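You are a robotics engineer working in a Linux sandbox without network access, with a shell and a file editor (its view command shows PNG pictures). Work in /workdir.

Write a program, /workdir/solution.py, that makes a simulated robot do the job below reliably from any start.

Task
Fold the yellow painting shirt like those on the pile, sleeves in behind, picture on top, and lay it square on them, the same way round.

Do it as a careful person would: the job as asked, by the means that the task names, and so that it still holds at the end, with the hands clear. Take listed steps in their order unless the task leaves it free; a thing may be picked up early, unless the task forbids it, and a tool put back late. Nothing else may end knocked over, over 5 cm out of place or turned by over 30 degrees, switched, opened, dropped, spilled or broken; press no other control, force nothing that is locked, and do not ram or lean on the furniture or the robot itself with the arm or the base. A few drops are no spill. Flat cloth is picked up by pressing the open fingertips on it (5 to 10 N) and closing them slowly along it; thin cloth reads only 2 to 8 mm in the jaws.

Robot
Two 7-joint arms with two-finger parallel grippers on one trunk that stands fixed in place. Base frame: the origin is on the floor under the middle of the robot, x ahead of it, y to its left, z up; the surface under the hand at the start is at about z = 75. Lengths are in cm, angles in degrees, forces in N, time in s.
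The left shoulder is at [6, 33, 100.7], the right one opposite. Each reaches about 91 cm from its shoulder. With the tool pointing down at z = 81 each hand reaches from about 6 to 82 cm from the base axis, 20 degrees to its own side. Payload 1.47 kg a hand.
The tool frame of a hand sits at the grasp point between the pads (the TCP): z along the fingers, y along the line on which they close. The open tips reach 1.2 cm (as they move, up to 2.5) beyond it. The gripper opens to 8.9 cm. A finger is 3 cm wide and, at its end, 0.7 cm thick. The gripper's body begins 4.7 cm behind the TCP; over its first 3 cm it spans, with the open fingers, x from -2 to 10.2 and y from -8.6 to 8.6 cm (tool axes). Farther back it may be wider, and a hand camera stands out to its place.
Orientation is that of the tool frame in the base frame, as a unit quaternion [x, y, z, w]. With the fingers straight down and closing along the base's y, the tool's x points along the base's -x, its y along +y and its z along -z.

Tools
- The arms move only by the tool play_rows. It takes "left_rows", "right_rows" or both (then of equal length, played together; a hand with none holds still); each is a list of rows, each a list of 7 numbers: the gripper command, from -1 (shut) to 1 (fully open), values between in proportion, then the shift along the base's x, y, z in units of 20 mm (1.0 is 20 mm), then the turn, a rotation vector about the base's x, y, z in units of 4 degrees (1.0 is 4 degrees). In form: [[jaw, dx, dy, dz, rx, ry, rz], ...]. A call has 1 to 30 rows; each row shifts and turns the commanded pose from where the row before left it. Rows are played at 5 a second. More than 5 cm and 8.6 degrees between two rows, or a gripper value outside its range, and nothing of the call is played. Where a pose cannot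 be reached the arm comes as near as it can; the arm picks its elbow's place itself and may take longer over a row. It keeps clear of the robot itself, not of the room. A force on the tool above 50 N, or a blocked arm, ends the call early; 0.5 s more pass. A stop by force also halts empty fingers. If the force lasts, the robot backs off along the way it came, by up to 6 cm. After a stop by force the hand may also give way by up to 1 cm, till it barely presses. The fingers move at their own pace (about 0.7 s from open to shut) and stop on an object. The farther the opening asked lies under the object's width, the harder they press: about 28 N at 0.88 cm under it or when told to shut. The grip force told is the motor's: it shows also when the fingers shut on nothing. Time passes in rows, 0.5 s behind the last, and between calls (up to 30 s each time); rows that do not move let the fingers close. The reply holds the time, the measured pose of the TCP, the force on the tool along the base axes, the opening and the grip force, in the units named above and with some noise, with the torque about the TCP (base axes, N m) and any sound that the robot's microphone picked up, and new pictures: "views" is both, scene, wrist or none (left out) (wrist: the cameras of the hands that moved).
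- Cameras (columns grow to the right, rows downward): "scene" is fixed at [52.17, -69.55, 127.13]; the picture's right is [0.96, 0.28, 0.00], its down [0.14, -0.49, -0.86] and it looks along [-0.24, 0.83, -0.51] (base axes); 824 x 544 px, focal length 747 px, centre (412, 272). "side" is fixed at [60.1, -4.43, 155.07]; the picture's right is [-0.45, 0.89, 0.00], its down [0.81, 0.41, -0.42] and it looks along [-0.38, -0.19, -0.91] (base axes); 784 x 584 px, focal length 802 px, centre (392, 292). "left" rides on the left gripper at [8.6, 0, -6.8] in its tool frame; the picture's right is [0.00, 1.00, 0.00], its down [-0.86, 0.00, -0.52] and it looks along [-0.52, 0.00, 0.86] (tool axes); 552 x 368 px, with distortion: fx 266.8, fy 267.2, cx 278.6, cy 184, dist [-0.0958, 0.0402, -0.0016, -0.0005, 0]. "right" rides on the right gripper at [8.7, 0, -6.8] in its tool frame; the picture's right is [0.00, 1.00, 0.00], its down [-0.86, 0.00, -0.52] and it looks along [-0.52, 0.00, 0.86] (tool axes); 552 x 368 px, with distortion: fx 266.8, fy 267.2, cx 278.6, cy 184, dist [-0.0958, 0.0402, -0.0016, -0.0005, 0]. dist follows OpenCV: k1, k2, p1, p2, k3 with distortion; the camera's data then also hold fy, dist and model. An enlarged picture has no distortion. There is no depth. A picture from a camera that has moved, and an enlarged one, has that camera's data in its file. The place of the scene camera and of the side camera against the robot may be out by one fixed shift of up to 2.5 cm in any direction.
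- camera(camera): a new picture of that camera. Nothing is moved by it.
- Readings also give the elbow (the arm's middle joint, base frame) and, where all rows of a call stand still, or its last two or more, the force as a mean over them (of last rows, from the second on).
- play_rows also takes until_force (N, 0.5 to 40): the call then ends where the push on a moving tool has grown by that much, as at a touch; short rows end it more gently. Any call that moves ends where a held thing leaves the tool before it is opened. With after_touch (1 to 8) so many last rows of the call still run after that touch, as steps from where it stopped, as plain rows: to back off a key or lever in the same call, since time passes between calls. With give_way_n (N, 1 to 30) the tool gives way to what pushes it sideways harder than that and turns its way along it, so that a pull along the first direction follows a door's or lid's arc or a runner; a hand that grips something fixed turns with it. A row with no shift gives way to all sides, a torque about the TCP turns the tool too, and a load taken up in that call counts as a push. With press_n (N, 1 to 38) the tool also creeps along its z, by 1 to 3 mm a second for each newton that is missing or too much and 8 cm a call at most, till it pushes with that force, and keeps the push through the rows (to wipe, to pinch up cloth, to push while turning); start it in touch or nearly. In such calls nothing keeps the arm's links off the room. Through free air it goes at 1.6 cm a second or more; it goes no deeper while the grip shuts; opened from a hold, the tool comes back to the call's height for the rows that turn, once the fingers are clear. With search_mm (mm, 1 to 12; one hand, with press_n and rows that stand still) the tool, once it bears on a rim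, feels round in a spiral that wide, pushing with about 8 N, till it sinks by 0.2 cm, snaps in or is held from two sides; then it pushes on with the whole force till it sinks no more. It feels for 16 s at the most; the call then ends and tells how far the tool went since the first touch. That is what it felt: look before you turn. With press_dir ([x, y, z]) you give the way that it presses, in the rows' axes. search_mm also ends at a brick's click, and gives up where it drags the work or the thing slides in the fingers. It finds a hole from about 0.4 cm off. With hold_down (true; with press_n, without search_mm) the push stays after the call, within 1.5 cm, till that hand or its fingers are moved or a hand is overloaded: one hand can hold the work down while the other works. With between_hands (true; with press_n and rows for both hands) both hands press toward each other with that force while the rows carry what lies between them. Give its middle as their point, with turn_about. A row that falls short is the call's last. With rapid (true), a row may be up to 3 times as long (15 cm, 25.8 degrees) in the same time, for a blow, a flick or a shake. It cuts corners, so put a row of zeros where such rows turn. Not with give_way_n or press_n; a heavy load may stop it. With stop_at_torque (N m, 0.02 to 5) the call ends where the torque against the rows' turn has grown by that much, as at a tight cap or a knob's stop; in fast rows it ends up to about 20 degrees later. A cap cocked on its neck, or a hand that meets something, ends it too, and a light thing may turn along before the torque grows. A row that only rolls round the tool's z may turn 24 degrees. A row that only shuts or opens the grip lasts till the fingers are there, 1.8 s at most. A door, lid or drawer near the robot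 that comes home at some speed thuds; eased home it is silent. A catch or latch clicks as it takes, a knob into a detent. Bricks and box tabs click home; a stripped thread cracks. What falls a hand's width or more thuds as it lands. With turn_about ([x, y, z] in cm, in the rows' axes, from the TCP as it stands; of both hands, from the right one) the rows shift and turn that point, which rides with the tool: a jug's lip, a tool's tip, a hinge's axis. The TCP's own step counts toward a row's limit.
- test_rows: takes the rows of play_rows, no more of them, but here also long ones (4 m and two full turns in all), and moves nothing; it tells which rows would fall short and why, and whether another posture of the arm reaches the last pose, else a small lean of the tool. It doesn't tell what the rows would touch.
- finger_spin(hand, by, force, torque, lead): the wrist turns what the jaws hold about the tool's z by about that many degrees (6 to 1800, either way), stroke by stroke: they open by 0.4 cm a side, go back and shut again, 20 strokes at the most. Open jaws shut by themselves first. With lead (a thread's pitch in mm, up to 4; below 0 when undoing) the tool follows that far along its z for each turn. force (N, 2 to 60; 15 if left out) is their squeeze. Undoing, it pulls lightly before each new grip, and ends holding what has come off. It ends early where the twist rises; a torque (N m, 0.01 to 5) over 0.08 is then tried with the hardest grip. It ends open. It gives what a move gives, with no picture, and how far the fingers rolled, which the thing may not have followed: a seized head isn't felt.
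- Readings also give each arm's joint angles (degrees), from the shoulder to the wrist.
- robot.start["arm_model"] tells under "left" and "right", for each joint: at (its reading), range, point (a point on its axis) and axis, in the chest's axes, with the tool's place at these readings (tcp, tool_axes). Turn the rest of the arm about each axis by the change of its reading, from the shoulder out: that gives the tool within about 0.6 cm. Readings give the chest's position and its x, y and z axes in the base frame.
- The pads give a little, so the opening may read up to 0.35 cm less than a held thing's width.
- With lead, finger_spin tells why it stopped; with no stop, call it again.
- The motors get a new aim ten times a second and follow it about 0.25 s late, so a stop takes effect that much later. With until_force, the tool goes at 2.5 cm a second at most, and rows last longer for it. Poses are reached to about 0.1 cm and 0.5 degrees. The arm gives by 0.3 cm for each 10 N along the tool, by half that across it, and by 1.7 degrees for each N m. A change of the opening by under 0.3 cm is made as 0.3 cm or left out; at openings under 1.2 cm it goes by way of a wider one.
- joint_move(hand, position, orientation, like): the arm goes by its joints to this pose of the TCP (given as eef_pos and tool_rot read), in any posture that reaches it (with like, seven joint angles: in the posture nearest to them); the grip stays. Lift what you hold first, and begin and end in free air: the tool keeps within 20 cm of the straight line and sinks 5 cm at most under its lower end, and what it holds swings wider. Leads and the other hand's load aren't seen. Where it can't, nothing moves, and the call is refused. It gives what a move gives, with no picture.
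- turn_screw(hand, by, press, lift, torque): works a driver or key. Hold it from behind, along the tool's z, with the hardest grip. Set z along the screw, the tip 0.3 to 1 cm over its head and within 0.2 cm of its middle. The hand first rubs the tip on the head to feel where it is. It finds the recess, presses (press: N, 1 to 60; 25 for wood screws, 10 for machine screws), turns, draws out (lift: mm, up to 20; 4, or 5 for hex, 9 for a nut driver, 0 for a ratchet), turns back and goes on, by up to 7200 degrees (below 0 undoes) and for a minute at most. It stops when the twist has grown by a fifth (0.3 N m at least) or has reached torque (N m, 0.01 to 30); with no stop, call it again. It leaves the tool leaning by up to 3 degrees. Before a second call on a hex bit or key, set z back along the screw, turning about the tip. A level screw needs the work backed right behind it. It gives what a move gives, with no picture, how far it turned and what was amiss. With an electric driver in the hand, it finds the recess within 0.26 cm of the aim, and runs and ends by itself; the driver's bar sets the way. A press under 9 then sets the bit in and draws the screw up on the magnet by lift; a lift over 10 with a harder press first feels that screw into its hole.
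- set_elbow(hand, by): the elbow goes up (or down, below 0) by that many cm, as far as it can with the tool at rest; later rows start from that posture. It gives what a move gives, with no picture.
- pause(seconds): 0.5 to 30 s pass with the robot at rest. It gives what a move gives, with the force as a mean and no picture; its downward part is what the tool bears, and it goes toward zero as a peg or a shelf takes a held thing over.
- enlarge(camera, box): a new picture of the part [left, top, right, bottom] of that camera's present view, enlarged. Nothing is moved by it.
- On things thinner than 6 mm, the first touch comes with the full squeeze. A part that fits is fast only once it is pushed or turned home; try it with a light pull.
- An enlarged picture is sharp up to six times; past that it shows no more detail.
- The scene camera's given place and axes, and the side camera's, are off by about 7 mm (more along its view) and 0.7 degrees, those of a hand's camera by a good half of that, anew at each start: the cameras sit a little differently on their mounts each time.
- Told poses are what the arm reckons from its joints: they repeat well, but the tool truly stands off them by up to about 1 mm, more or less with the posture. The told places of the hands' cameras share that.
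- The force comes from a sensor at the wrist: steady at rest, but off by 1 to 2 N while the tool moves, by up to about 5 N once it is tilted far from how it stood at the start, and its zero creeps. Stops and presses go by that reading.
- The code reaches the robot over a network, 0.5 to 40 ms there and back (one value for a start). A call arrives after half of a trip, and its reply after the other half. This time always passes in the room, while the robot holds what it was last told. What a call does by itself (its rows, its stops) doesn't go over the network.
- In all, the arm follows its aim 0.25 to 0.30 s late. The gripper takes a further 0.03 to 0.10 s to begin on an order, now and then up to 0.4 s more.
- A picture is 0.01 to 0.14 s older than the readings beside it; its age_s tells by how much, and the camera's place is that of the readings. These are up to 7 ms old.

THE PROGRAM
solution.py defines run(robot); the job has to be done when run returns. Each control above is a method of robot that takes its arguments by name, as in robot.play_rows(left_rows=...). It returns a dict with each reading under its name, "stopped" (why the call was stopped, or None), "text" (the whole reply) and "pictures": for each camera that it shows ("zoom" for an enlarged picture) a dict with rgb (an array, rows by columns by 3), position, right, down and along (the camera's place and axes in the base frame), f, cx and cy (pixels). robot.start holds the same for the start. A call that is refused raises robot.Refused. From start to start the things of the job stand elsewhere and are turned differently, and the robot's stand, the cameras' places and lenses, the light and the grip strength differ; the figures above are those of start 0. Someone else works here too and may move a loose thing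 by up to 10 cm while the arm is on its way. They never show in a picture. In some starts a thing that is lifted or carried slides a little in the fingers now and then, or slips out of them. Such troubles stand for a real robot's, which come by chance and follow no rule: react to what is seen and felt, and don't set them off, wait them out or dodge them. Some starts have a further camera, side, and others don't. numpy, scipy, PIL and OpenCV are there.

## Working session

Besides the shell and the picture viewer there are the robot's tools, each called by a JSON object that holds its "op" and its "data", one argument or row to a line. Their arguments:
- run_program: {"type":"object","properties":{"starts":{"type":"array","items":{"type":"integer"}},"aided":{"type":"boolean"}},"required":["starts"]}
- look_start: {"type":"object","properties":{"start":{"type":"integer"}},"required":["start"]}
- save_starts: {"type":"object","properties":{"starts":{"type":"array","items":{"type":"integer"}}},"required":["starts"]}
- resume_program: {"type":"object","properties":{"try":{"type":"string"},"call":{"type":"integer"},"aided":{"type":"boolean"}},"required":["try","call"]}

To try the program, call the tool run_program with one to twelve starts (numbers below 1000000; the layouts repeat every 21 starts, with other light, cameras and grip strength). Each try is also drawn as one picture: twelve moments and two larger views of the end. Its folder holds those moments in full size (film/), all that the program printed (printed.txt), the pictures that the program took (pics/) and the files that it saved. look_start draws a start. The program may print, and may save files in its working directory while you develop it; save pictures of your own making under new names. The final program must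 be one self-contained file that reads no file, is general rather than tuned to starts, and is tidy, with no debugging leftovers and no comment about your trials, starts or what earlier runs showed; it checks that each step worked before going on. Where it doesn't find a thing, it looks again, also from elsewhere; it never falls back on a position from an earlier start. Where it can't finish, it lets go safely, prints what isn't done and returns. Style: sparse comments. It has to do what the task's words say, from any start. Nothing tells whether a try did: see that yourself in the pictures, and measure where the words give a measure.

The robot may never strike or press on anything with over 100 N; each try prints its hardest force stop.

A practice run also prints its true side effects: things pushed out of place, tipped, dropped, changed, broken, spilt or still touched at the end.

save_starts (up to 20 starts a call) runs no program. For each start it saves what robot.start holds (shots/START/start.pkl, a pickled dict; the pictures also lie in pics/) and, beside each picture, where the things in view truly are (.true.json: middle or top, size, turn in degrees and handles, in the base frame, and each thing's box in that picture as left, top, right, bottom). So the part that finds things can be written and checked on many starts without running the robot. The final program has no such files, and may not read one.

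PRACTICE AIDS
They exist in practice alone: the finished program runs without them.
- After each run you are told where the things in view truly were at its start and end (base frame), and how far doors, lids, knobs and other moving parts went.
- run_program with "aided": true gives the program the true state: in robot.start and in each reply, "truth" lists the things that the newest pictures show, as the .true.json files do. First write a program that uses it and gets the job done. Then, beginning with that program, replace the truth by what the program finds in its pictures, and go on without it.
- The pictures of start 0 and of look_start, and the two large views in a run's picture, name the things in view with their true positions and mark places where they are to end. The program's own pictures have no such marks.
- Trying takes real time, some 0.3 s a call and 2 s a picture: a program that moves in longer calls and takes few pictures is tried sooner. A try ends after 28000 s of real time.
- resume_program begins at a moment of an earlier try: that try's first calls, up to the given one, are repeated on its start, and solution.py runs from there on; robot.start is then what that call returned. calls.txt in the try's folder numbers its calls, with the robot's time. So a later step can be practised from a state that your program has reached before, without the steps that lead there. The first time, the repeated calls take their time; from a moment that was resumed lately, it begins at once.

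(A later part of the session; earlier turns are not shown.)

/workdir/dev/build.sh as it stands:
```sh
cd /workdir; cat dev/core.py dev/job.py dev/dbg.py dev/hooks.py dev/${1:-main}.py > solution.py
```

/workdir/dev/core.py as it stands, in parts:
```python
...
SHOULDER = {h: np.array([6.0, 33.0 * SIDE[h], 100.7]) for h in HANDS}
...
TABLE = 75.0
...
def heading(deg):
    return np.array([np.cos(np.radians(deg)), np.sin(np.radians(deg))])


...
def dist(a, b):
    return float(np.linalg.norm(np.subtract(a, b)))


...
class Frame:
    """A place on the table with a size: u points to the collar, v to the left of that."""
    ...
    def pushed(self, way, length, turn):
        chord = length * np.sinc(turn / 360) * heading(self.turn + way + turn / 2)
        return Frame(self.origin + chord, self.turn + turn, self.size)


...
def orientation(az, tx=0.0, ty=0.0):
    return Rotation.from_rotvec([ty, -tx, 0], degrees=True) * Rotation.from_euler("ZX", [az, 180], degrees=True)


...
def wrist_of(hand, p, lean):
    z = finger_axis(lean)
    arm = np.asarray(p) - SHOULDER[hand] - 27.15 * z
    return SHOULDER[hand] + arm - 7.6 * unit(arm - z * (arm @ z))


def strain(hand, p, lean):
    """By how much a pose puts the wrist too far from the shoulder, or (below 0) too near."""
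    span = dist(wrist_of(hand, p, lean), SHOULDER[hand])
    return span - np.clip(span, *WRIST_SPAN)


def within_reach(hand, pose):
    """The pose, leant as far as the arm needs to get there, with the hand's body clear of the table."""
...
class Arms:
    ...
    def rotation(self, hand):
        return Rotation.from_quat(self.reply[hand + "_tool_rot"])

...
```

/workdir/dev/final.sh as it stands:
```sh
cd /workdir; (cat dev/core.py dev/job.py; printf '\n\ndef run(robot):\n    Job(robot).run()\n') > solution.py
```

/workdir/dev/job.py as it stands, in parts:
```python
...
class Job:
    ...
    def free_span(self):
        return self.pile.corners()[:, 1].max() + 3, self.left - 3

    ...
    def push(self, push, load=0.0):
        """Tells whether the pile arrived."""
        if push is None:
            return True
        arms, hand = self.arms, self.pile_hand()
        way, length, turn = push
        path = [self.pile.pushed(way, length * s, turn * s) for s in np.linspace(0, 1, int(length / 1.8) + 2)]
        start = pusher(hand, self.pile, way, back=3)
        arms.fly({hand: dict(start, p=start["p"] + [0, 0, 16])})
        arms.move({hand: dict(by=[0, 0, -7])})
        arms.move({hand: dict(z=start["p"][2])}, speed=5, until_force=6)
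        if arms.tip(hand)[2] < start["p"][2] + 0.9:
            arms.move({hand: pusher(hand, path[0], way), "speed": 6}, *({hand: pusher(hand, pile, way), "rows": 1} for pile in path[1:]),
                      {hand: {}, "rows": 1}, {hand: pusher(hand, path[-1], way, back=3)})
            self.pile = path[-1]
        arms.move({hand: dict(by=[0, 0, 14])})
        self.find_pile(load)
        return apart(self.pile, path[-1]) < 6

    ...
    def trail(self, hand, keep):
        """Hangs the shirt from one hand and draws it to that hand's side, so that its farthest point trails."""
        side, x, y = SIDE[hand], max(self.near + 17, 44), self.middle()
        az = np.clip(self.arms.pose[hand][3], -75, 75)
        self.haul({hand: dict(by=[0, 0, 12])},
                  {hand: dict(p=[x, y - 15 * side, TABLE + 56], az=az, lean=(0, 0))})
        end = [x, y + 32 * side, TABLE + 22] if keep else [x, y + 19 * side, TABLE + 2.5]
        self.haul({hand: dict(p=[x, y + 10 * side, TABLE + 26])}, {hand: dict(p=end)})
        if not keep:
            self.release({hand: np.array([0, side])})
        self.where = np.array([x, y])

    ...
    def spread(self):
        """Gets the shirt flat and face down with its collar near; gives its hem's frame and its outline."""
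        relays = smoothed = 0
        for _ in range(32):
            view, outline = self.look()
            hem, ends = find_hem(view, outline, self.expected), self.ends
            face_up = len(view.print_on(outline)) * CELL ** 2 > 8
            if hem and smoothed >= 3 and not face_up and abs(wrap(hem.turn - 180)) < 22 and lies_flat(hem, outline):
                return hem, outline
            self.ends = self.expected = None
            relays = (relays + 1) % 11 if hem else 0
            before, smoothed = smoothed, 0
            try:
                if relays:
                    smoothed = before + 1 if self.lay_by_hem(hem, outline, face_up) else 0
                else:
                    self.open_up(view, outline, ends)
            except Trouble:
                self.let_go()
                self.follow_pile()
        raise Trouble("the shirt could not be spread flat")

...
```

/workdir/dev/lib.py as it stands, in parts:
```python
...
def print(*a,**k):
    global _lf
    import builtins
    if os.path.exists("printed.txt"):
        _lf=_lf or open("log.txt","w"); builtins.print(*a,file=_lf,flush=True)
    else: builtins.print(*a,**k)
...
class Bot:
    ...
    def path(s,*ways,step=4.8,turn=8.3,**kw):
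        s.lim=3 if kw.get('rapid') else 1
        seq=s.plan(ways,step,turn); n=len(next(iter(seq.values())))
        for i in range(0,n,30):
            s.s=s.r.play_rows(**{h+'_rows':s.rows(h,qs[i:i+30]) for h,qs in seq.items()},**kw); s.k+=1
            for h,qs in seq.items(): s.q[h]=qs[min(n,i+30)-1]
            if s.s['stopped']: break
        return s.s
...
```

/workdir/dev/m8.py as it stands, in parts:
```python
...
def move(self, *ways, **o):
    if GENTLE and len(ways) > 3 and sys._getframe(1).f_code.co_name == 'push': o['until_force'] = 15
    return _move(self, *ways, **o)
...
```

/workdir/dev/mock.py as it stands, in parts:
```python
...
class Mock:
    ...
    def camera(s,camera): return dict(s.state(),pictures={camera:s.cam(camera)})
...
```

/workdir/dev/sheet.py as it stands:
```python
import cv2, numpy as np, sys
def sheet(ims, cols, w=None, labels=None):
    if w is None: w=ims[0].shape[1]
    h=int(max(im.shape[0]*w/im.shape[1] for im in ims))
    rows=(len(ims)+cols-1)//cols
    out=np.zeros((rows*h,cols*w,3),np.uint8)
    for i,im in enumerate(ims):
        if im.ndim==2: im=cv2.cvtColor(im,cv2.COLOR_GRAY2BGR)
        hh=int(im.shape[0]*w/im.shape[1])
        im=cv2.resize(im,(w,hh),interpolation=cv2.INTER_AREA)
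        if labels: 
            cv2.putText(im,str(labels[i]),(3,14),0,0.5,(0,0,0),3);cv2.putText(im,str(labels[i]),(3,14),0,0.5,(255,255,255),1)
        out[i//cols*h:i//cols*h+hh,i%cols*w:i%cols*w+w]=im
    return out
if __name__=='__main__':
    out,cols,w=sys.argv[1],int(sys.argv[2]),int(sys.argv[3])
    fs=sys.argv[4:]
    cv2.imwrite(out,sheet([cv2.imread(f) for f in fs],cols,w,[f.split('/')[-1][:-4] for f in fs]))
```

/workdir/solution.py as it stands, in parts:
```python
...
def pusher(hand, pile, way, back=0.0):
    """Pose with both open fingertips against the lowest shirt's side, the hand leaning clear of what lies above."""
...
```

```bash
cd /workdir; for s in 42 0 21; do echo == $s; grep -E "^#[0-9]* push|^>> push|^<< find" runs/060_start$s/log.txt | sed 's/R=[0-9]* //; s/w=[0-9.]* //' | awk '/^>>/{print; n=0; next} /^#/{n++; if(n==2||n==3) print; next} {print}' | cut -c1-190 | head -$([ $s = 42 ] && echo 36 || echo 16); done
```

```text
== 42
>> push call 20 ((90,15,12))
#23 push t=44.5(+4.2,10r) |r [ 35.  -71.9  76.8] e=0.0 F[0.  0.  0.3] J[-11,41,-51,111,45,63,8] 
#24 push t=47.8(+3.3,14r) |r [ 37.7 -56.8  76.8] e=0.1 F[ 0.5 -0.2  0.4] J[14,26,-55,132,40,52,12] 
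<< find_pile True F([ 35.5 -43.3],11,[22.3 18.3]) [([35.3, -43.4, 78.1], 10.0), ([36.3, -42.5, 76.0], 9.0)]
<< find_pile True F([ 35.4 -43.3],11,[22.3 18.3]) [([35.3, -43.4, 78.1], 10.0), ([36.3, -42.5, 76.0], 9.0)]
>> push call 31 ((-90,15,-16),0.00)
#34 push t=62.2(+4.1,10r) |r [ 32.9 -29.2  77.2] e=0.1 F[ 0.7 -0.4  0.5] J[66,-4,-42,160,-48,44,-35] 
#35 push t=65.6(+3.4,14r) |r [ 37.5 -44.5  76.8] e=0.1 F[ 0.3 -0.2  0.5] J[50,1,-67,157,-35,24,-70] 
<< find_pile True F([ 35.9 -58.2],-6,[22.3 18.3]) [([35.7, -58.3, 78.1], -7.0), ([36.5, -59.0, 76.0], -8.0)]
>> push call 38 ((90,16,16))
#41 push t=76.4(+4.1,10r) |r [ 34.4 -71.9  76.8] e=0.1 F[0.  0.1 0.8] J[-12,40,-50,112,44,62,9] 
#42 push t=79.9(+3.5,14r) |r [ 37.7 -55.8  76.7] e=0.1 F[-0.3 -0.1  0.3] J[13,23,-53,134,37,49,12] 
<< find_pile True F([ 34.8 -42.4],13,[22.3 18.3]) [([34.7, -42.5, 78.1], 12.0), ([35.5, -41.6, 76.0], 11.0)]
<< find_pile True F([ 34.8 -42.4],13,[22.3 18.3]) [([34.7, -42.5, 78.1], 12.0), ([35.5, -41.6, 76.0], 11.0)]
>> push call 49 ((-90,16,-16),0.00)
#52 push t=95.9(+4.2,9r) |r [ 31.6 -28.5  77.4] e=0.0 F[0.2 0.1 0.4] J[64,-5,-37,160,-44,46,-39] 
#53 push t=98.0(+2.1,14r) |r [ 35.  -38.2  77.5] e=6.7 F[0.3 0.6 4.2] J[52,-12,-62,160,-36,34,-75] STOP stopped in row 9 (right hand): the force on the tool passed its limit at 50 N (the rea
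<< find_pile True F([ 35.6 -49. ],0,[22.3 18.3]) [([35.4, -49.2, 78.1], 0.0), ([36.1, -48.9, 76.0], -2.0)]
>> push call 56 ((-90,9,-4),0.00)
#59 push t=109.8(+4.2,9r) |r [ 35.6 -35.3  76.9] e=0.1 F[0.  0.3 0.9] J[41,-6,-42,161,-38,30,-56] 
#60 push t=112.5(+2.7,11r) |r [ 36.2 -44.2  76.7] e=0.1 F[-0.1  0.1  0.5] J[32,-2,-50,159,-39,24,-68] 
<< find_pile True F([ 35.1 -58.2],-5,[22.3 18.3]) [([34.9, -58.3, 78.1], -5.0), ([35.5, -58.6, 76.0], -7.0)]
>> push call 63 ((90,15,12))
#66 push t=123.3(+4.2,9r) |r [ 33.8 -71.9  76.8] e=0.0 F[ 0.2 -0.3  0.5] J[-19,36,-43,113,38,59,12] 
#67 push t=126.7(+3.4,14r) |r [ 36.6 -56.8  76.8] e=0.1 F[-0.1  0.   0.8] J[3,19,-44,135,32,46,17] 
<< find_pile True F([ 34.5 -43.3],10,[22.3 18.3]) [([34.4, -43.4, 78.1], 10.0), ([35.1, -42.6, 76.0], 8.0)]
<< find_pile True F([ 34.6 -43.3],10,[22.3 18.3]) [([34.4, -43.4, 78.1], 10.0), ([35.1, -42.6, 76.0], 8.0)]
>> push call 73 ((-90,15,-8),0.00)
#76 push t=139.8(+4.1,10r) |r [ 32.1 -29.1  77.3] e=0.0 F[0.3 0.2 0.8] J[46,-4,-21,160,-43,45,-38] 
#77 push t=142.1(+2.3,14r) |r [ 34.9 -40.   77.6] e=4.6 F[ 0.3 -0.5  4.1] J[32,-8,-46,160,-20,31,-92] STOP stopped in row 9 (right hand): the force on the tool passed its limit at 50 N (the 
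<< find_pile True F([ 35.5 -50.9],0,[22.3 18.3]) [([35.2, -50.9, 78.1], -1.0), ([35.6, -50.6, 76.0], -4.0)]
>> push call 80 ((-90,7,-4),0.00)
#83 push t=153.4(+4.2,10r) |r [ 35.6 -37.1  77. ] e=0.1 F[ 0.6 -0.1  1. ] J[20,-5,-25,161,-34,28,-63] 
#84 push t=155.8(+2.4,9r) |r [ 36.1 -44.1  76.7] e=0.1 F[ 0.8 -0.1  0.5] J[13,-2,-31,160,-39,24,-68] 
<< find_pile True F([ 35.2 -58.5],-4,[22.3 18.3]) [([35.0, -58.5, 78.1], -4.0), ([35.4, -58.7, 76.0], -7.0)]
>> push call 87 ((90,16,12))
== 0
>> push call 20 ((90,16,12))
#23 push t=43.9(+4.2,9r) |r [ 34.6 -72.4  76.9] e=0.1 F[-0.1  0.3  0.5] J[-14,40,-49,110,43,62,8] 
#24 push t=47.2(+3.3,14r) |r [ 37.2 -56.2  76.8] e=0.1 F[0.3 0.2 0.2] J[12,22,-52,135,36,48,14] 
<< find_pile True F([ 35.1 -43. ],12,[22.6 18.6]) [([35.3, -42.7, 78.1], 10.0), ([36.4, -41.9, 76.0], 9.0)]
<< find_pile True F([ 35.1 -42.9],11,[22.6 18.6]) [([35.3, -42.7, 78.1], 10.0), ([36.4, -41.9, 76.0], 9.0)]
>> push call 31 ((-90,16,-16),0.00)
#34 push t=61.6(+4.2,10r) |r [ 32.5 -28.6  77.2] e=0.1 F[-0.4  0.1 -0.1] J[62,-4,-36,160,-46,45,-36] 
#35 push t=65.1(+3.5,14r) |r [ 37.1 -45.1  76.8] e=0.1 F[0.1 0.1 0.2] J[41,0,-59,157,-35,24,-71] 
<< find_pile True F([ 36.4 -57.7],-15,[22.6 18.6]) [([36.8, -57.9, 78.1], -15.0), ([37.4, -57.3, 76.0], -17.0)]
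>> push call 38 ((90,15,24))
#41 push t=75.5(+4.1,9r) |r [ 32.8 -71.2  76.9] e=0.2 F[0.1 0.3 0.1] J[-14,35,-48,117,43,58,16] 
#42 push t=79.0(+3.5,14r) |r [ 39.4 -56.7  76.8] e=0.1 F[-0.1  0.3  0.1] J[6,24,-46,130,35,50,16] 
<< find_pile True F([ 37.1 -43.4],13,[22.6 18.6]) [([37.2, -43.2, 78.1], 11.0), ([37.7, -42.3, 76.0], 10.0)]
<< find_pile True F([ 37.  -43.4],12,[22.6 18.6]) [([37.2, -43.2, 78.1], 11.0), ([37.7, -42.3, 76.0], 10.0)]
>> push call 48 ((-90,15,-20),0.00)
#51 push t=92.0(+4.1,10r) |r [ 33.9 -29.1  77. ] e=0.1 F[-0.2  0.3 -0.4] J[50,-2,-27,160,-49,41,-36] 
== 21
>> push call 20 ((90,15,12))
#23 push t=43.7(+4.9,10r) |r [ 35.  -72.   76.8] e=0.1 F[-0.2  0.7 -0.4] J[-12,41,-51,111,45,63,8] 
#24 push t=52.9(+9.2,14r) |r [ 37.6 -57.   76.9] e=0.1 F[-0.3  0.3 -0.6] J[14,26,-55,132,40,52,11] 
<< find_pile True F([ 35.4 -43.5],10,[22.5 18.4]) [([35.3, -43.5, 78.1], 9.0), ([36.3, -42.7, 76.0], 9.0)]
<< find_pile True F([ 35.5 -43.6],10,[22.5 18.4]) [([35.3, -43.5, 78.1], 9.0), ([36.3, -42.7, 76.0], 9.0)]
>> push call 31 ((-90,15,-16),0.00)
#34 push t=66.8(+4.1,9r) |r [ 32.9 -29.4  77.2] e=0.1 F[ 0.7 -1.1  0.4] J[66,-4,-42,160,-48,44,-36] 
#35 push t=76.3(+9.5,14r) |r [ 37.4 -44.7  76.8] e=0.0 F[ 0.4 -0.7  0.1] J[49,1,-67,157,-34,23,-70] 
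<< find_pile True F([ 36.  -58.7],-6,[22.5 18.4]) [([35.8, -58.6, 78.1], -7.0), ([36.6, -59.2, 76.0], -8.0)]
>> push call 38 ((90,16,16))
#41 push t=87.0(+4.2,9r) |r [ 34.5 -72.4  76.8] e=0.1 F[-0.4  0.5 -0.5] J[-13,41,-50,111,45,62,9] 
#42 push t=96.6(+9.6,14r) |r [ 37.8 -56.3  76.9] e=0.1 F[-0.2  0.4 -0.8] J[12,24,-52,133,37,50,12] 
<< find_pile True F([ 35.  -43.1],13,[22.5 18.4]) [([34.9, -43.0, 78.1], 12.0), ([35.7, -42.1, 76.0], 11.0)]
<< find_pile True F([ 35.1 -43.1],13,[22.5 18.4]) [([34.9, -43.0, 78.1], 12.0), ([35.7, -42.1, 76.0], 11.0)]
>> push call 49 ((-90,15,-16),0.00)
#52 push t=110.5(+4.1,9r) |r [ 32.1 -29.1  77.3] e=0.0 F[ 0.5 -0.9  0.1] J[65,-5,-40,160,-45,46,-40] 
```

```bash
cd /workdir; for s in 21 105; do echo == $s; grep -E "^#[0-9]* push|^>> push|^<< find" runs/060_start$s/log.txt | sed 's/R=[0-9]* //; s/w=[0-9.]* //' | awk '/^>>/{p=$0; n=0; next} /^#/{n++; if(n==3 && p~/-90/) print p, $0; next}' | cut -c1-230 ; done
```

```text
== 21
>> push call 31 ((-90,15,-16),0.00) #35 push t=76.3(+9.5,14r) |r [ 37.4 -44.7  76.8] e=0.0 F[ 0.4 -0.7  0.1] J[49,1,-67,157,-34,23,-70] 
>> push call 49 ((-90,15,-16),0.00) #53 push t=115.4(+4.9,14r) |r [ 35.1 -38.4  77.3] e=6.1 F[ 0.7 -0.6  0.5] J[49,-10,-57,160,-42,33,-66] STOP stopped in row 8 (right hand): the force on the tool changed by as much as was asked; 
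>> push call 56 ((-90,9,-4),0.00) #60 push t=133.5(+6.8,11r) |r [ 36.3 -44.9  76.8] e=0.0 F[ 0.2 -0.8 -0.3] J[37,-2,-56,159,-40,24,-68] 
>> push call 73 ((-90,15,-8),0.00) #77 push t=173.4(+5.1,14r) |r [ 35.  -39.1  77.2] e=5.4 F[1.4 0.2 2. ] J[34,-7,-43,161,-38,31,-69] STOP stopped in row 8 (right hand): the force on the tool changed by as much as was asked; the 
>> push call 80 ((-90,8,0),0.00) #84 push t=191.3(+6.4,10r) |r [ 35.7 -44.6  76.9] e=0.1 F[ 0.6 -0.9  0.1] J[22,-4,-41,160,-42,24,-68] 
>> push call 97 ((-90,15,-4),0.00) #101 push t=229.6(+5.3,14r) |r [ 34.6 -39.5  77.3] e=5.1 F[0.6 0.4 3.5] J[22,-7,-32,161,-31,31,-76] STOP stopped in row 8 (right hand): the force on the tool changed by as much as was asked; the 
>> push call 104 ((-90,7,0),0.00) #108 push t=246.8(+6.0,9r) |r [ 35.  -44.   76.8] e=0.1 F[ 0.5 -0.4  0. ] J[9,-4,-27,161,-39,25,-68] 
== 105
>> push call 29 ((-90,15,-16),0.00) #33 push t=69.3(+5.8,14r) |r [ 35.4 -40.8  77.1] e=4.3 F[-0.3  0.2 -0.3] J[28,-6,-40,161,-39,28,-66] STOP stopped in row 9 (right hand): the force on the tool changed by as much as was asked; th
>> push call 36 ((-90,6,-4),0.00) #40 push t=86.1(+5.6,9r) |r [ 35.2 -44.8  76.8] e=0.1 F[-0.1  0.  -0.5] J[20,-4,-40,160,-41,25,-66] 
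>> push call 53 ((-90,15,-8),0.00) #57 push t=127.1(+5.9,14r) |r [ 34.3 -41.6  77.3] e=3.3 F[-0.3  1.   0.1] J[18,-7,-32,162,-32,29,-76] STOP stopped in row 9 (right hand): the force on the tool changed by as much as was asked; th
>> push call 60 ((-90,5,-4),0.00) #64 push t=144.1(+5.5,8r) |r [ 34.  -44.6  77.1] e=0.0 F[-0.2  0.1 -0.3] J[13,-5,-32,161,-36,28,-72] 
>> push call 77 ((-90,14,0),0.00) #81 push t=186.3(+9.1,13r) |r [ 34.3 -43.9  77. ] e=0.0 F[ 0.1  0.  -0.3] J[13,-5,-31,161,-36,28,-70] 
>> push call 94 ((-90,14,0),0.00) #98 push t=230.4(+8.8,13r) |r [ 34.2 -44.   77. ] e=0.1 F[ 0.2 -0.1 -0.3] J[14,-5,-32,161,-37,28,-70] 
```

```bash
cd /workdir; cat dev/core.py > solution.py; cat >> solution.py <<'E'
def run(robot):
    a = Arms(robot); print(a.pose['right'].round(1), robot.start["stopped"])
    R = a.rotation('right'); p = robot.start['right_eef_pos']
    print([ (p + R.apply([x, y, 1.2])).round(1) for x in (-1.5, 1.5) for y in (-5.1, 5.1)])
    print(robot.start['right_force'], robot.start['right_ft_torque'])
    a.robot.camera(camera='scene'); a.robot.camera(camera='right')
E
cat > dev/t7.py <<'E'
import sys; sys.path.insert(0,'/workdir/dev')
from neck import *
pile=Frame((35.1,-43.1),13,(22.5,18.4)); way,length,turn=-90,15,-16
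for s in np.linspace(0,1,10):
    q=pusher('right',pile.pushed(way,length*s,turn*s),way); pose=within_reach('right',np.r_[q['p'],q['az'],q['lean'],q['w']])
    low=(pose[:3]+orientation(*pose[3:6]).apply([[x,y,-1.25] for x in (-1.5,1.5) for y in (-5.1,5.1)]))[:,2].min()
    print('  ',pose,round(strain('right',q['p'],q['lean']),1), round(dist(wrist_of('right',pose[:3],pose[4:6]),SHOULDER['right']),1), round(low,2))
E
python3 dev/t7.py
```

```text
   [ 32.8 -33.2  75.1 103.   -5.9 -13.6   8.9] -4.0 22.7 75.27
   [ 33.5 -34.7  75.  101.2  -5.3 -13.2   8.9] -3.5 22.8 75.27
   [ 34.1 -36.3  74.9  99.4  -4.7 -13.    8.9] -2.9 22.9 75.25
   [ 34.6 -37.9  74.8  97.7  -3.1 -13.    8.9] -2.3 22.5 75.3
   [ 35.1 -39.5  74.7  95.9  -2.5 -13.1   8.9] -1.6 22.7 75.26
   [ 35.6 -41.2  74.6  94.1  -0.9 -13.4   8.9] -0.9 22.5 75.29
   [ 36.  -42.8  74.4  92.3  -0.4 -13.7   8.9] -0.2 22.8 75.23
   [ 36.4 -44.5  74.4  90.6   0.1 -14.    8.9] 0.0 23.1 75.27
   [ 36.7 -46.1  74.4  88.8  -0.3 -14.    8.9] 0.0 23.9 75.27
   [ 36.9 -47.8  74.4  87.   -0.7 -14.    8.9] 0.0 24.8 75.27
```

{"op": "resume_program", "data": {
  "try": "runs/060_start21",
  "call": 53
}}

```text
start 21: the program ran to its end; ended at 115 s after 2 calls; force stops 0; side effects: smock pile was pushed out of place; smock pile is still touched; picture: runs/061_start21/film.png
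truly, at the start (base frame, cm): yellow painting shirt middle [46.1, -20.8, 77.6], its own corners (two of the hem, then the upper outer ends) [[47.7, -21.8, 75.1], [45.5, -15.5, 75.1], [44.0, -11.5, 75.5], [51.2, -29.3, 75.1]], the middle of its top edge [48.2, -9.5, 75.1], 24% lying open; folded painting shirt middle [36.0, -58.2, 78.1], turned -95.0 degrees
truly, at the end (base frame, cm): yellow painting shirt middle [45.6, 7.5, 78.0], its own corners (two of the hem, then the upper outer ends) [[50.5, 7.8, 75.1], [43.7, 6.2, 75.3], [38.4, 14.0, 76.0], [42.5, 12.8, 75.1]], the middle of its top edge [44.3, 9.2, 81.3], 17% lying open; folded painting shirt middle [36.3, -49.4, 76.0], turned -92.0 degrees; folded painting shirt middle [35.6, -49.6, 78.1], turned -91.0 degrees
[ 34.9 -38.9  74.9  95.8  -2.9 -13.2   8.9] stopped in row 8 (right hand): the force on the tool changed by as much as was asked; the commanded pose now lies on the row's line, as far along as the tool got
[array([ 30.1, -40.6,  76.8]), array([ 40.2, -39.6,  76.1]), array([ 29.8, -37.7,  76.2]), array([ 39.9, -36.7,  75.4])]
[0.7, -0.6, 0.5] [0.13, 0.08, -0.03]
```

```bash
cd /workdir; ls runs/061_start21/pics runs/061_start21/film; python3 - <<'E'
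import cv2,glob,numpy as np
fs=sorted(glob.glob('runs/061_start21/pics/*.png')); ims=[cv2.imread(f) for f in fs[-2:]]
ims=[cv2.resize(i,(int(i.shape[1]*540/i.shape[0]),540)) for i in ims]; cv2.imwrite('pics/a.png',np.hstack(ims))
E
```

```text
runs/061_start21/film:
00_0s.png
01_12s.png
02_19s.png
03_33s.png
04_39s.png
05_58s.png
06_67s.png
07_82s.png
08_87s.png
09_103s.png
10_111s.png
11_115s.png

runs/061_start21/pics:
070_scene.json
070_scene.png
071_right.json
071_right.png
```

View /workdir/pics/a.png

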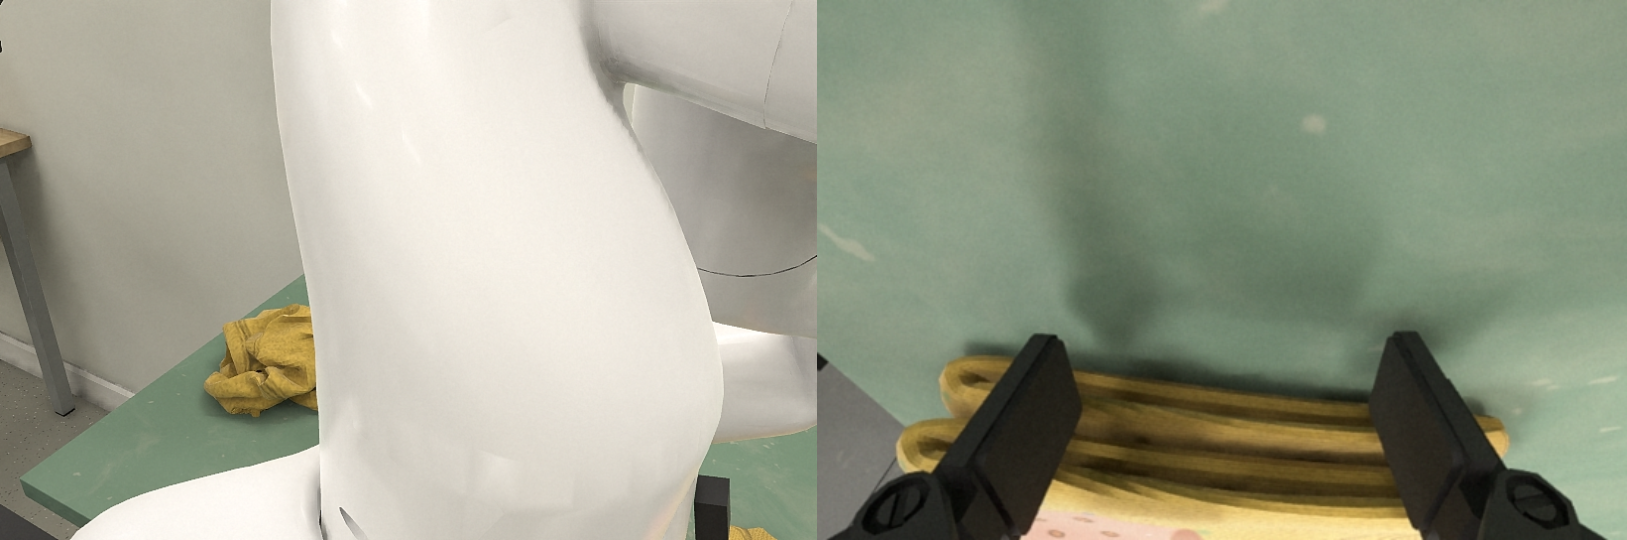

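```bash
cd /workdir; python3 - <<'E'
s=open('dev/job.py').read()
def rep(a,b):
    global s
    assert s.count(a)==1,a
    s=s.replace(a,b)
rep('''            arms.move({hand: pusher(hand, path[0], way), "speed": 6}, *({hand: pusher(hand, pile, way), "rows": 1} for pile in path[1:]),
                      {hand: {}, "rows": 1}, {hand: pusher(hand, path[-1], way, back=3)})
            self.pile = path[-1]
''','''            arms.move({hand: pusher(hand, path[0], way), "speed": 6},
                      *({hand: pusher(hand, pile, way), "rows": 1} for pile in path[1:]), until_force=15)
            self.pile = path[-1]
            arms.move({hand: dict(by=np.r_[-3 * heading(self.pile.turn + way), 0.6])})
''')
rep('''        end = [x, y + 32 * side, TABLE + 22] if keep else [x, y + 19 * side, TABLE + 2.5]
''','''        end = [x, y + 32 * side, TABLE + 22] if keep else [x, max(y + 19 * side, self.free_span()[0] + 7), TABLE + 2.5]
''')
rep('''            relays = (relays + 1) % 11 if hem else 0
''','''            relays = (relays + 1) % 11 if hem and smoothed < 6 else 0
''')
open('dev/job.py','w').write(s)
E
diff dev/job_v6.py dev/job.py; sh dev/build.sh; python3 dev/mock2.py 3 16 2>&1 | tail -5
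```

```text
211,212c211,212
<             arms.move({hand: pusher(hand, path[0], way), "speed": 6}, *({hand: pusher(hand, pile, way), "rows": 1} for pile in path[1:]),
<                       {hand: {}, "rows": 1}, {hand: pusher(hand, path[-1], way, back=3)})
---
>             arms.move({hand: pusher(hand, path[0], way), "speed": 6},
>                       *({hand: pusher(hand, pile, way), "rows": 1} for pile in path[1:]), until_force=15)
213a214
>             arms.move({hand: dict(by=np.r_[-3 * heading(self.pile.turn + way), 0.6])})
323c324
<         end = [x, y + 32 * side, TABLE + 22] if keep else [x, y + 19 * side, TABLE + 2.5]
---
>         end = [x, y + 32 * side, TABLE + 22] if keep else [x, max(y + 19 * side, self.free_span()[0] + 7), TABLE + 2.5]
431c432
<             relays = (relays + 1) % 11 if hem else 0
---
>             relays = (relays + 1) % 11 if hem and smoothed < 6 else 0
>> inspect call 147 (F([ 45.  -14.7],-170,[21.1 18.9]))
#148 fly t=255.7(+0.7,1r) R=3 |r [ 61.7 -60.9 111.5] e=0.0 F[0 0 0] w=8.9 J[-14,12,-14,85,4,61,-2] 
LOOK v43_Ppush call 149 corners=[[55.7,-27.1,75.5],[61.8,-38.0,78.1],[78.1,-37.6,75.7],[69.4,-18.3,75.8]] top_z=82.3 own_corners=[[73.79951297207155,6.081734123531393,75.0],[79.1826064797464,-24.447306219847054,75.0],[39.82484761249978,8.722210161126455,75.0],[48.15996014051244,-38.54856198345953,75.0]] lies_open=0.24 neck=[66.0,-18.1,75.1]
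<< inspect 0.56 F([ 66.6 -63.4],-27,[23.7 19.7]) [([67.0, -63.4, 78.1], -26.0), ([67.9, -63.0, 76.0], -29.0)]
#150 park t=257.2(+1.5,5r) R=4 |r [ 38.  -45.  111.4] e=0.0 F[0 0 0] w=8.9 J[-16,-26,-3,117,-2,88,1] 
```

```bash
cd /workdir; sh dev/final.sh; python3 -c "import ast;ast.parse(open('solution.py').read())"; wc -l solution.py; tail -5 solution.py; cp solution.py dev/final_062.py
```

```text
1190 solution.py
            print("Not done:", flaw)


def run(robot):
    Job(robot).run()
```

{"op": "run_program", "data": {
  "starts": [112,113,114,115,116,117,118,119,120,125,126,121]
}}

```text
start 112: the program ran to its end; ended at 414 s after 191 calls; force stops 0; side effects: none; picture: runs/062_start112/film.png
truly, at the start (base frame, cm): yellow painting shirt middle [51.5, 2.8, 77.6], its own corners (two of the hem, then the upper outer ends) [[53.2, 2.1, 75.1], [50.0, 7.9, 75.1], [47.9, 11.6, 75.5], [57.9, -4.8, 75.1]], the middle of its top edge [51.8, 14.3, 75.1], 24% lying open; folded painting shirt middle [45.2, -34.8, 78.1], turned -83.0 degrees; folded painting shirt middle [46.4, -33.9, 76.0], turned -85.0 degrees
truly, at the end (base frame, cm): yellow painting shirt middle [43.2, -35.4, 80.5], its own corners (two of the hem, then the upper outer ends) [[52.4, -30.5, 80.0], [53.2, -37.0, 79.9], [49.4, -35.0, 81.3], [44.6, -30.2, 80.4]], the middle of its top edge [54.3, -34.3, 79.4], 28% lying open; folded painting shirt middle [45.2, -34.8, 78.1], turned -83.0 degrees; folded painting shirt middle [46.4, -33.9, 76.0], turned -85.0 degrees

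start 113: the program ran to its end; ended at 447 s after 204 calls; force stops 0; side effects: none; picture: runs/062_start113/film.png
truly, at the start (base frame, cm): yellow painting shirt middle [38.5, -8.8, 77.6], its own corners (two of the hem, then the upper outer ends) [[39.9, -10.1, 75.1], [39.1, -3.4, 75.1], [38.5, 0.7, 75.5], [41.6, -18.2, 75.1]], the middle of its top edge [43.1, 1.8, 75.1], 24% lying open; folded painting shirt middle [48.8, -54.3, 78.1], turned -96.0 degrees; folded painting shirt middle [49.8, -54.6, 76.0], turned -99.0 degrees
truly, at the end (base frame, cm): yellow painting shirt middle [48.4, -55.0, 80.5], its own corners (two of the hem, then the upper outer ends) [[56.9, -52.6, 79.3], [54.8, -59.8, 80.4], [53.0, -61.6, 80.9], [53.7, -52.9, 79.7]], the middle of its top edge [59.9, -55.8, 79.0], 27% lying open; folded painting shirt middle [48.5, -54.3, 78.1], turned -98.0 degrees; folded painting shirt middle [49.4, -55.0, 76.0], turned -99.0 degrees

start 114: the program ran to its end; ended at 373 s after 173 calls; force stops 0; side effects: none; picture: runs/062_start114/film.png
truly, at the start (base frame, cm): yellow painting shirt middle [48.9, 2.9, 77.6], its own corners (two of the hem, then the upper outer ends) [[50.8, 3.0, 75.1], [45.3, 6.8, 75.1], [41.9, 9.2, 75.5], [58.0, -1.1, 75.1]], the middle of its top edge [44.2, 13.3, 75.1], 24% lying open; folded painting shirt middle [44.8, -38.0, 78.1], turned -102.0 degrees; folded painting shirt middle [45.8, -38.1, 76.0], turned -105.0 degrees
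truly, at the end (base frame, cm): yellow painting shirt middle [43.3, -38.8, 80.6], its own corners (two of the hem, then the upper outer ends) [[53.2, -36.9, 79.9], [49.7, -44.1, 79.6], [44.9, -45.4, 81.2], [48.6, -36.9, 80.5]], the middle of its top edge [54.0, -42.3, 79.6], 27% lying open; folded painting shirt middle [44.2, -38.1, 78.1], turned -105.0 degrees; folded painting shirt middle [45.0, -38.4, 76.0], turned -106.0 degrees

start 115: the program ran to its end; ended at 573 s after 255 calls; force stops 0; side effects: none; picture: runs/062_start115/film.png
truly, at the start (base frame, cm): yellow painting shirt middle [62.5, 28.9, 77.6], its own corners (two of the hem, then the upper outer ends) [[64.1, 27.9, 75.1], [61.8, 34.2, 75.1], [60.3, 38.1, 75.5], [67.7, 20.5, 75.1]], the middle of its top edge [64.6, 40.2, 75.1], 24% lying open; folded painting shirt middle [53.3, -13.2, 78.1], turned -114.0 degrees; folded painting shirt middle [54.2, -12.8, 76.0], turned -117.0 degrees
truly, at the end (base frame, cm): yellow painting shirt middle [52.4, -11.2, 80.2], its own corners (two of the hem, then the upper outer ends) [[64.2, -9.8, 79.5], [57.4, -20.8, 79.5], [51.9, -12.7, 80.1], [53.7, -15.8, 80.0]], the middle of its top edge [63.0, -15.3, 79.3], 29% lying open

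start 116: the program ran to its end; ended at 933 s after 416 calls; force stops 0; side effects: none; picture: runs/062_start116/film.png
truly, at the start (base frame, cm): yellow painting shirt middle [59.0, 11.9, 77.6], its own corners (two of the hem, then the upper outer ends) [[60.9, 12.0, 75.1], [55.5, 16.0, 75.1], [52.2, 18.5, 75.5], [67.9, 7.6, 75.1]], the middle of its top edge [54.6, 22.5, 75.1], 24% lying open; folded painting shirt middle [62.6, -22.8, 78.1], turned -106.0 degrees
truly, at the end (base frame, cm): yellow painting shirt middle [60.6, -24.2, 80.5], its own corners (two of the hem, then the upper outer ends) [[69.1, -24.4, 80.9], [70.0, -29.6, 79.8], [61.2, -24.0, 80.0], [60.8, -29.7, 80.1]], the middle of its top edge [71.2, -26.3, 79.3], 26% lying open

start 117: the program ran to its end; ended at 455 s after 203 calls; force stops 0; side effects: none; picture: runs/062_start117/film.png
truly, at the start (base frame, cm): yellow painting shirt middle [60.1, -31.1, 77.6], its own corners (two of the hem, then the upper outer ends) [[61.7, -32.2, 75.1], [59.8, -25.8, 75.1], [58.5, -21.7, 75.5], [64.7, -39.9, 75.1]], the middle of its top edge [62.9, -19.9, 75.1], 24% lying open; folded painting shirt middle [60.4, -63.7, 78.1], turned -79.0 degrees; folded painting shirt middle [61.5, -62.5, 76.0], turned -82.0 degrees
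truly, at the end (base frame, cm): yellow painting shirt middle [58.8, -66.0, 80.6], its own corners (two of the hem, then the upper outer ends) [[67.6, -58.9, 79.3], [68.4, -67.8, 79.8], [61.5, -61.6, 81.9], [61.9, -70.9, 81.3]], the middle of its top edge [69.8, -64.9, 79.3], 26% lying open; folded painting shirt middle [59.9, -64.3, 78.1], turned -83.0 degrees

start 118: the program ran to its end; ended at 377 s after 174 calls; force stops 0; side effects: none; picture: runs/062_start118/film.png
truly, at the start (base frame, cm): yellow painting shirt middle [55.2, -16.3, 77.6], its own corners (two of the hem, then the upper outer ends) [[56.9, -17.2, 75.1], [54.3, -11.0, 75.1], [52.6, -7.1, 75.5], [60.8, -24.4, 75.1]], the middle of its top edge [56.7, -4.9, 75.1], 24% lying open; folded painting shirt middle [62.3, -43.4, 78.1], turned -60.0 degrees; folded painting shirt middle [62.9, -42.9, 76.0], turned -62.0 degrees
truly, at the end (base frame, cm): yellow painting shirt middle [60.2, -44.6, 80.6], its own corners (two of the hem, then the upper outer ends) [[65.2, -35.8, 79.7], [70.1, -41.6, 79.6], [60.7, -41.4, 80.4], [58.2, -43.2, 80.5]], the middle of its top edge [70.2, -39.4, 79.4], 25% lying open; folded painting shirt middle [62.1, -43.1, 78.1], turned -60.0 degrees; folded painting shirt middle [62.7, -42.9, 76.0], turned -60.0 degrees

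start 119: the program ran to its end; ended at 390 s after 181 calls; force stops 0; side effects: none; picture: runs/062_start119/film.png
truly, at the start (base frame, cm): yellow painting shirt middle [62.7, -1.0, 77.6], its own corners (two of the hem, then the upper outer ends) [[64.2, -2.1, 75.1], [62.5, 4.3, 75.1], [61.3, 8.4, 75.5], [67.1, -9.9, 75.1]], the middle of its top edge [65.7, 10.1, 75.1], 24% lying open; folded painting shirt middle [63.0, -31.0, 78.1], turned -73.0 degrees; folded painting shirt middle [63.9, -29.9, 76.0], turned -75.0 degrees
truly, at the end (base frame, cm): yellow painting shirt middle [60.1, -31.7, 80.5], its own corners (two of the hem, then the upper outer ends) [[69.5, -28.0, 79.6], [71.5, -33.1, 79.5], [60.8, -25.6, 81.2], [60.8, -32.7, 79.6]], the middle of its top edge [70.4, -28.6, 79.5], 25% lying open; folded painting shirt middle [62.6, -31.1, 78.1], turned -75.0 degrees

start 120: the program ran to its end; ended at 383 s after 178 calls; force stops 0; side effects: none; picture: runs/062_start120/film.png
truly, at the start (base frame, cm): yellow painting shirt middle [55.9, -3.0, 77.6], its own corners (two of the hem, then the upper outer ends) [[57.8, -2.9, 75.1], [52.3, 0.9, 75.1], [48.9, 3.3, 75.5], [65.0, -7.1, 75.1]], the middle of its top edge [51.2, 7.5, 75.1], 24% lying open; folded painting shirt middle [55.1, -41.5, 78.1], turned -70.0 degrees; folded painting shirt middle [56.0, -40.6, 76.0], turned -73.0 degrees
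truly, at the end (base frame, cm): yellow painting shirt middle [53.7, -42.3, 80.6], its own corners (two of the hem, then the upper outer ends) [[62.3, -36.9, 80.3], [65.3, -45.3, 80.4], [56.6, -45.6, 79.6], [55.6, -37.9, 81.7]], the middle of its top edge [63.5, -37.3, 79.4], 27% lying open; folded painting shirt middle [55.1, -41.3, 78.1], turned -70.0 degrees; folded painting shirt middle [56.0, -40.8, 76.0], turned -71.0 degrees

start 125: the program ran to its end; ended at 728 s after 335 calls; force stops 0; side effects: none; picture: runs/062_start125/film.png
truly, at the start (base frame, cm): yellow painting shirt middle [45.9, 4.6, 77.6], its own corners (two of the hem, then the upper outer ends) [[47.5, 3.6, 75.1], [45.3, 9.9, 75.1], [44.0, 13.9, 75.5], [50.8, -4.0, 75.1]], the middle of its top edge [48.3, 15.8, 75.1], 24% lying open; folded painting shirt middle [46.5, -22.1, 78.1], turned -59.0 degrees; folded painting shirt middle [47.0, -21.6, 76.0], turned -61.0 degrees
truly, at the end (base frame, cm): yellow painting shirt middle [42.9, -21.6, 80.5], its own corners (two of the hem, then the upper outer ends) [[49.2, -10.5, 80.0], [53.3, -19.6, 79.7], [47.3, -23.3, 80.0], [40.3, -18.3, 80.0]], the middle of its top edge [51.7, -16.5, 79.8], 27% lying open; folded painting shirt middle [45.6, -21.3, 78.1], turned -56.0 degrees; folded painting shirt middle [46.1, -21.1, 76.0], turned -58.0 degrees

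start 126: the program ran to its end; ended at 521 s after 241 calls; force stops 0; side effects: none; picture: runs/062_start126/film.png
truly, at the start (base frame, cm): yellow painting shirt middle [46.1, -20.8, 77.6], its own corners (two of the hem, then the upper outer ends) [[47.7, -21.8, 75.1], [45.5, -15.5, 75.1], [44.0, -11.6, 75.5], [51.2, -29.3, 75.1]], the middle of its top edge [48.2, -9.5, 75.1], 24% lying open; folded painting shirt middle [36.0, -58.2, 78.1], turned -95.0 degrees; folded painting shirt middle [37.0, -58.4, 76.0], turned -98.0 degrees
truly, at the end (base frame, cm): yellow painting shirt middle [31.6, -59.3, 80.6], its own corners (two of the hem, then the upper outer ends) [[39.4, -59.0, 80.5], [38.2, -64.1, 80.3], [35.0, -63.2, 80.2], [36.1, -56.5, 81.1]], the middle of its top edge [43.3, -59.9, 79.3], 27% lying open; folded painting shirt middle [33.3, -58.9, 78.1], turned -97.0 degrees; folded painting shirt middle [34.1, -59.3, 76.0], turned -99.0 degrees

start 121: the program ran to its end; ended at 426 s after 181 calls; force stops 0; side effects: none; picture: runs/062_start121/film.png
truly, at the start (base frame, cm): yellow painting shirt middle [67.2, -29.5, 77.6], its own corners (two of the hem, then the upper outer ends) [[69.0, -30.0, 75.1], [65.0, -24.6, 75.1], [62.5, -21.3, 75.5], [74.5, -36.2, 75.1]], the middle of its top edge [66.0, -18.1, 75.1], 24% lying open
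truly, at the end (base frame, cm): yellow painting shirt middle [66.1, -64.3, 80.6], its own corners (two of the hem, then the upper outer ends) [[75.8, -63.2, 79.9], [70.5, -72.8, 79.7], [69.0, -64.6, 80.4], [66.9, -70.2, 80.7]], the middle of its top edge [77.3, -69.1, 79.3], 28% lying open
```

```bash
cd /workdir; cat runs/062_start*/printed.txt | head; python3 dev/ends.py 062 ends 6 300
```

```text
(no output)
```

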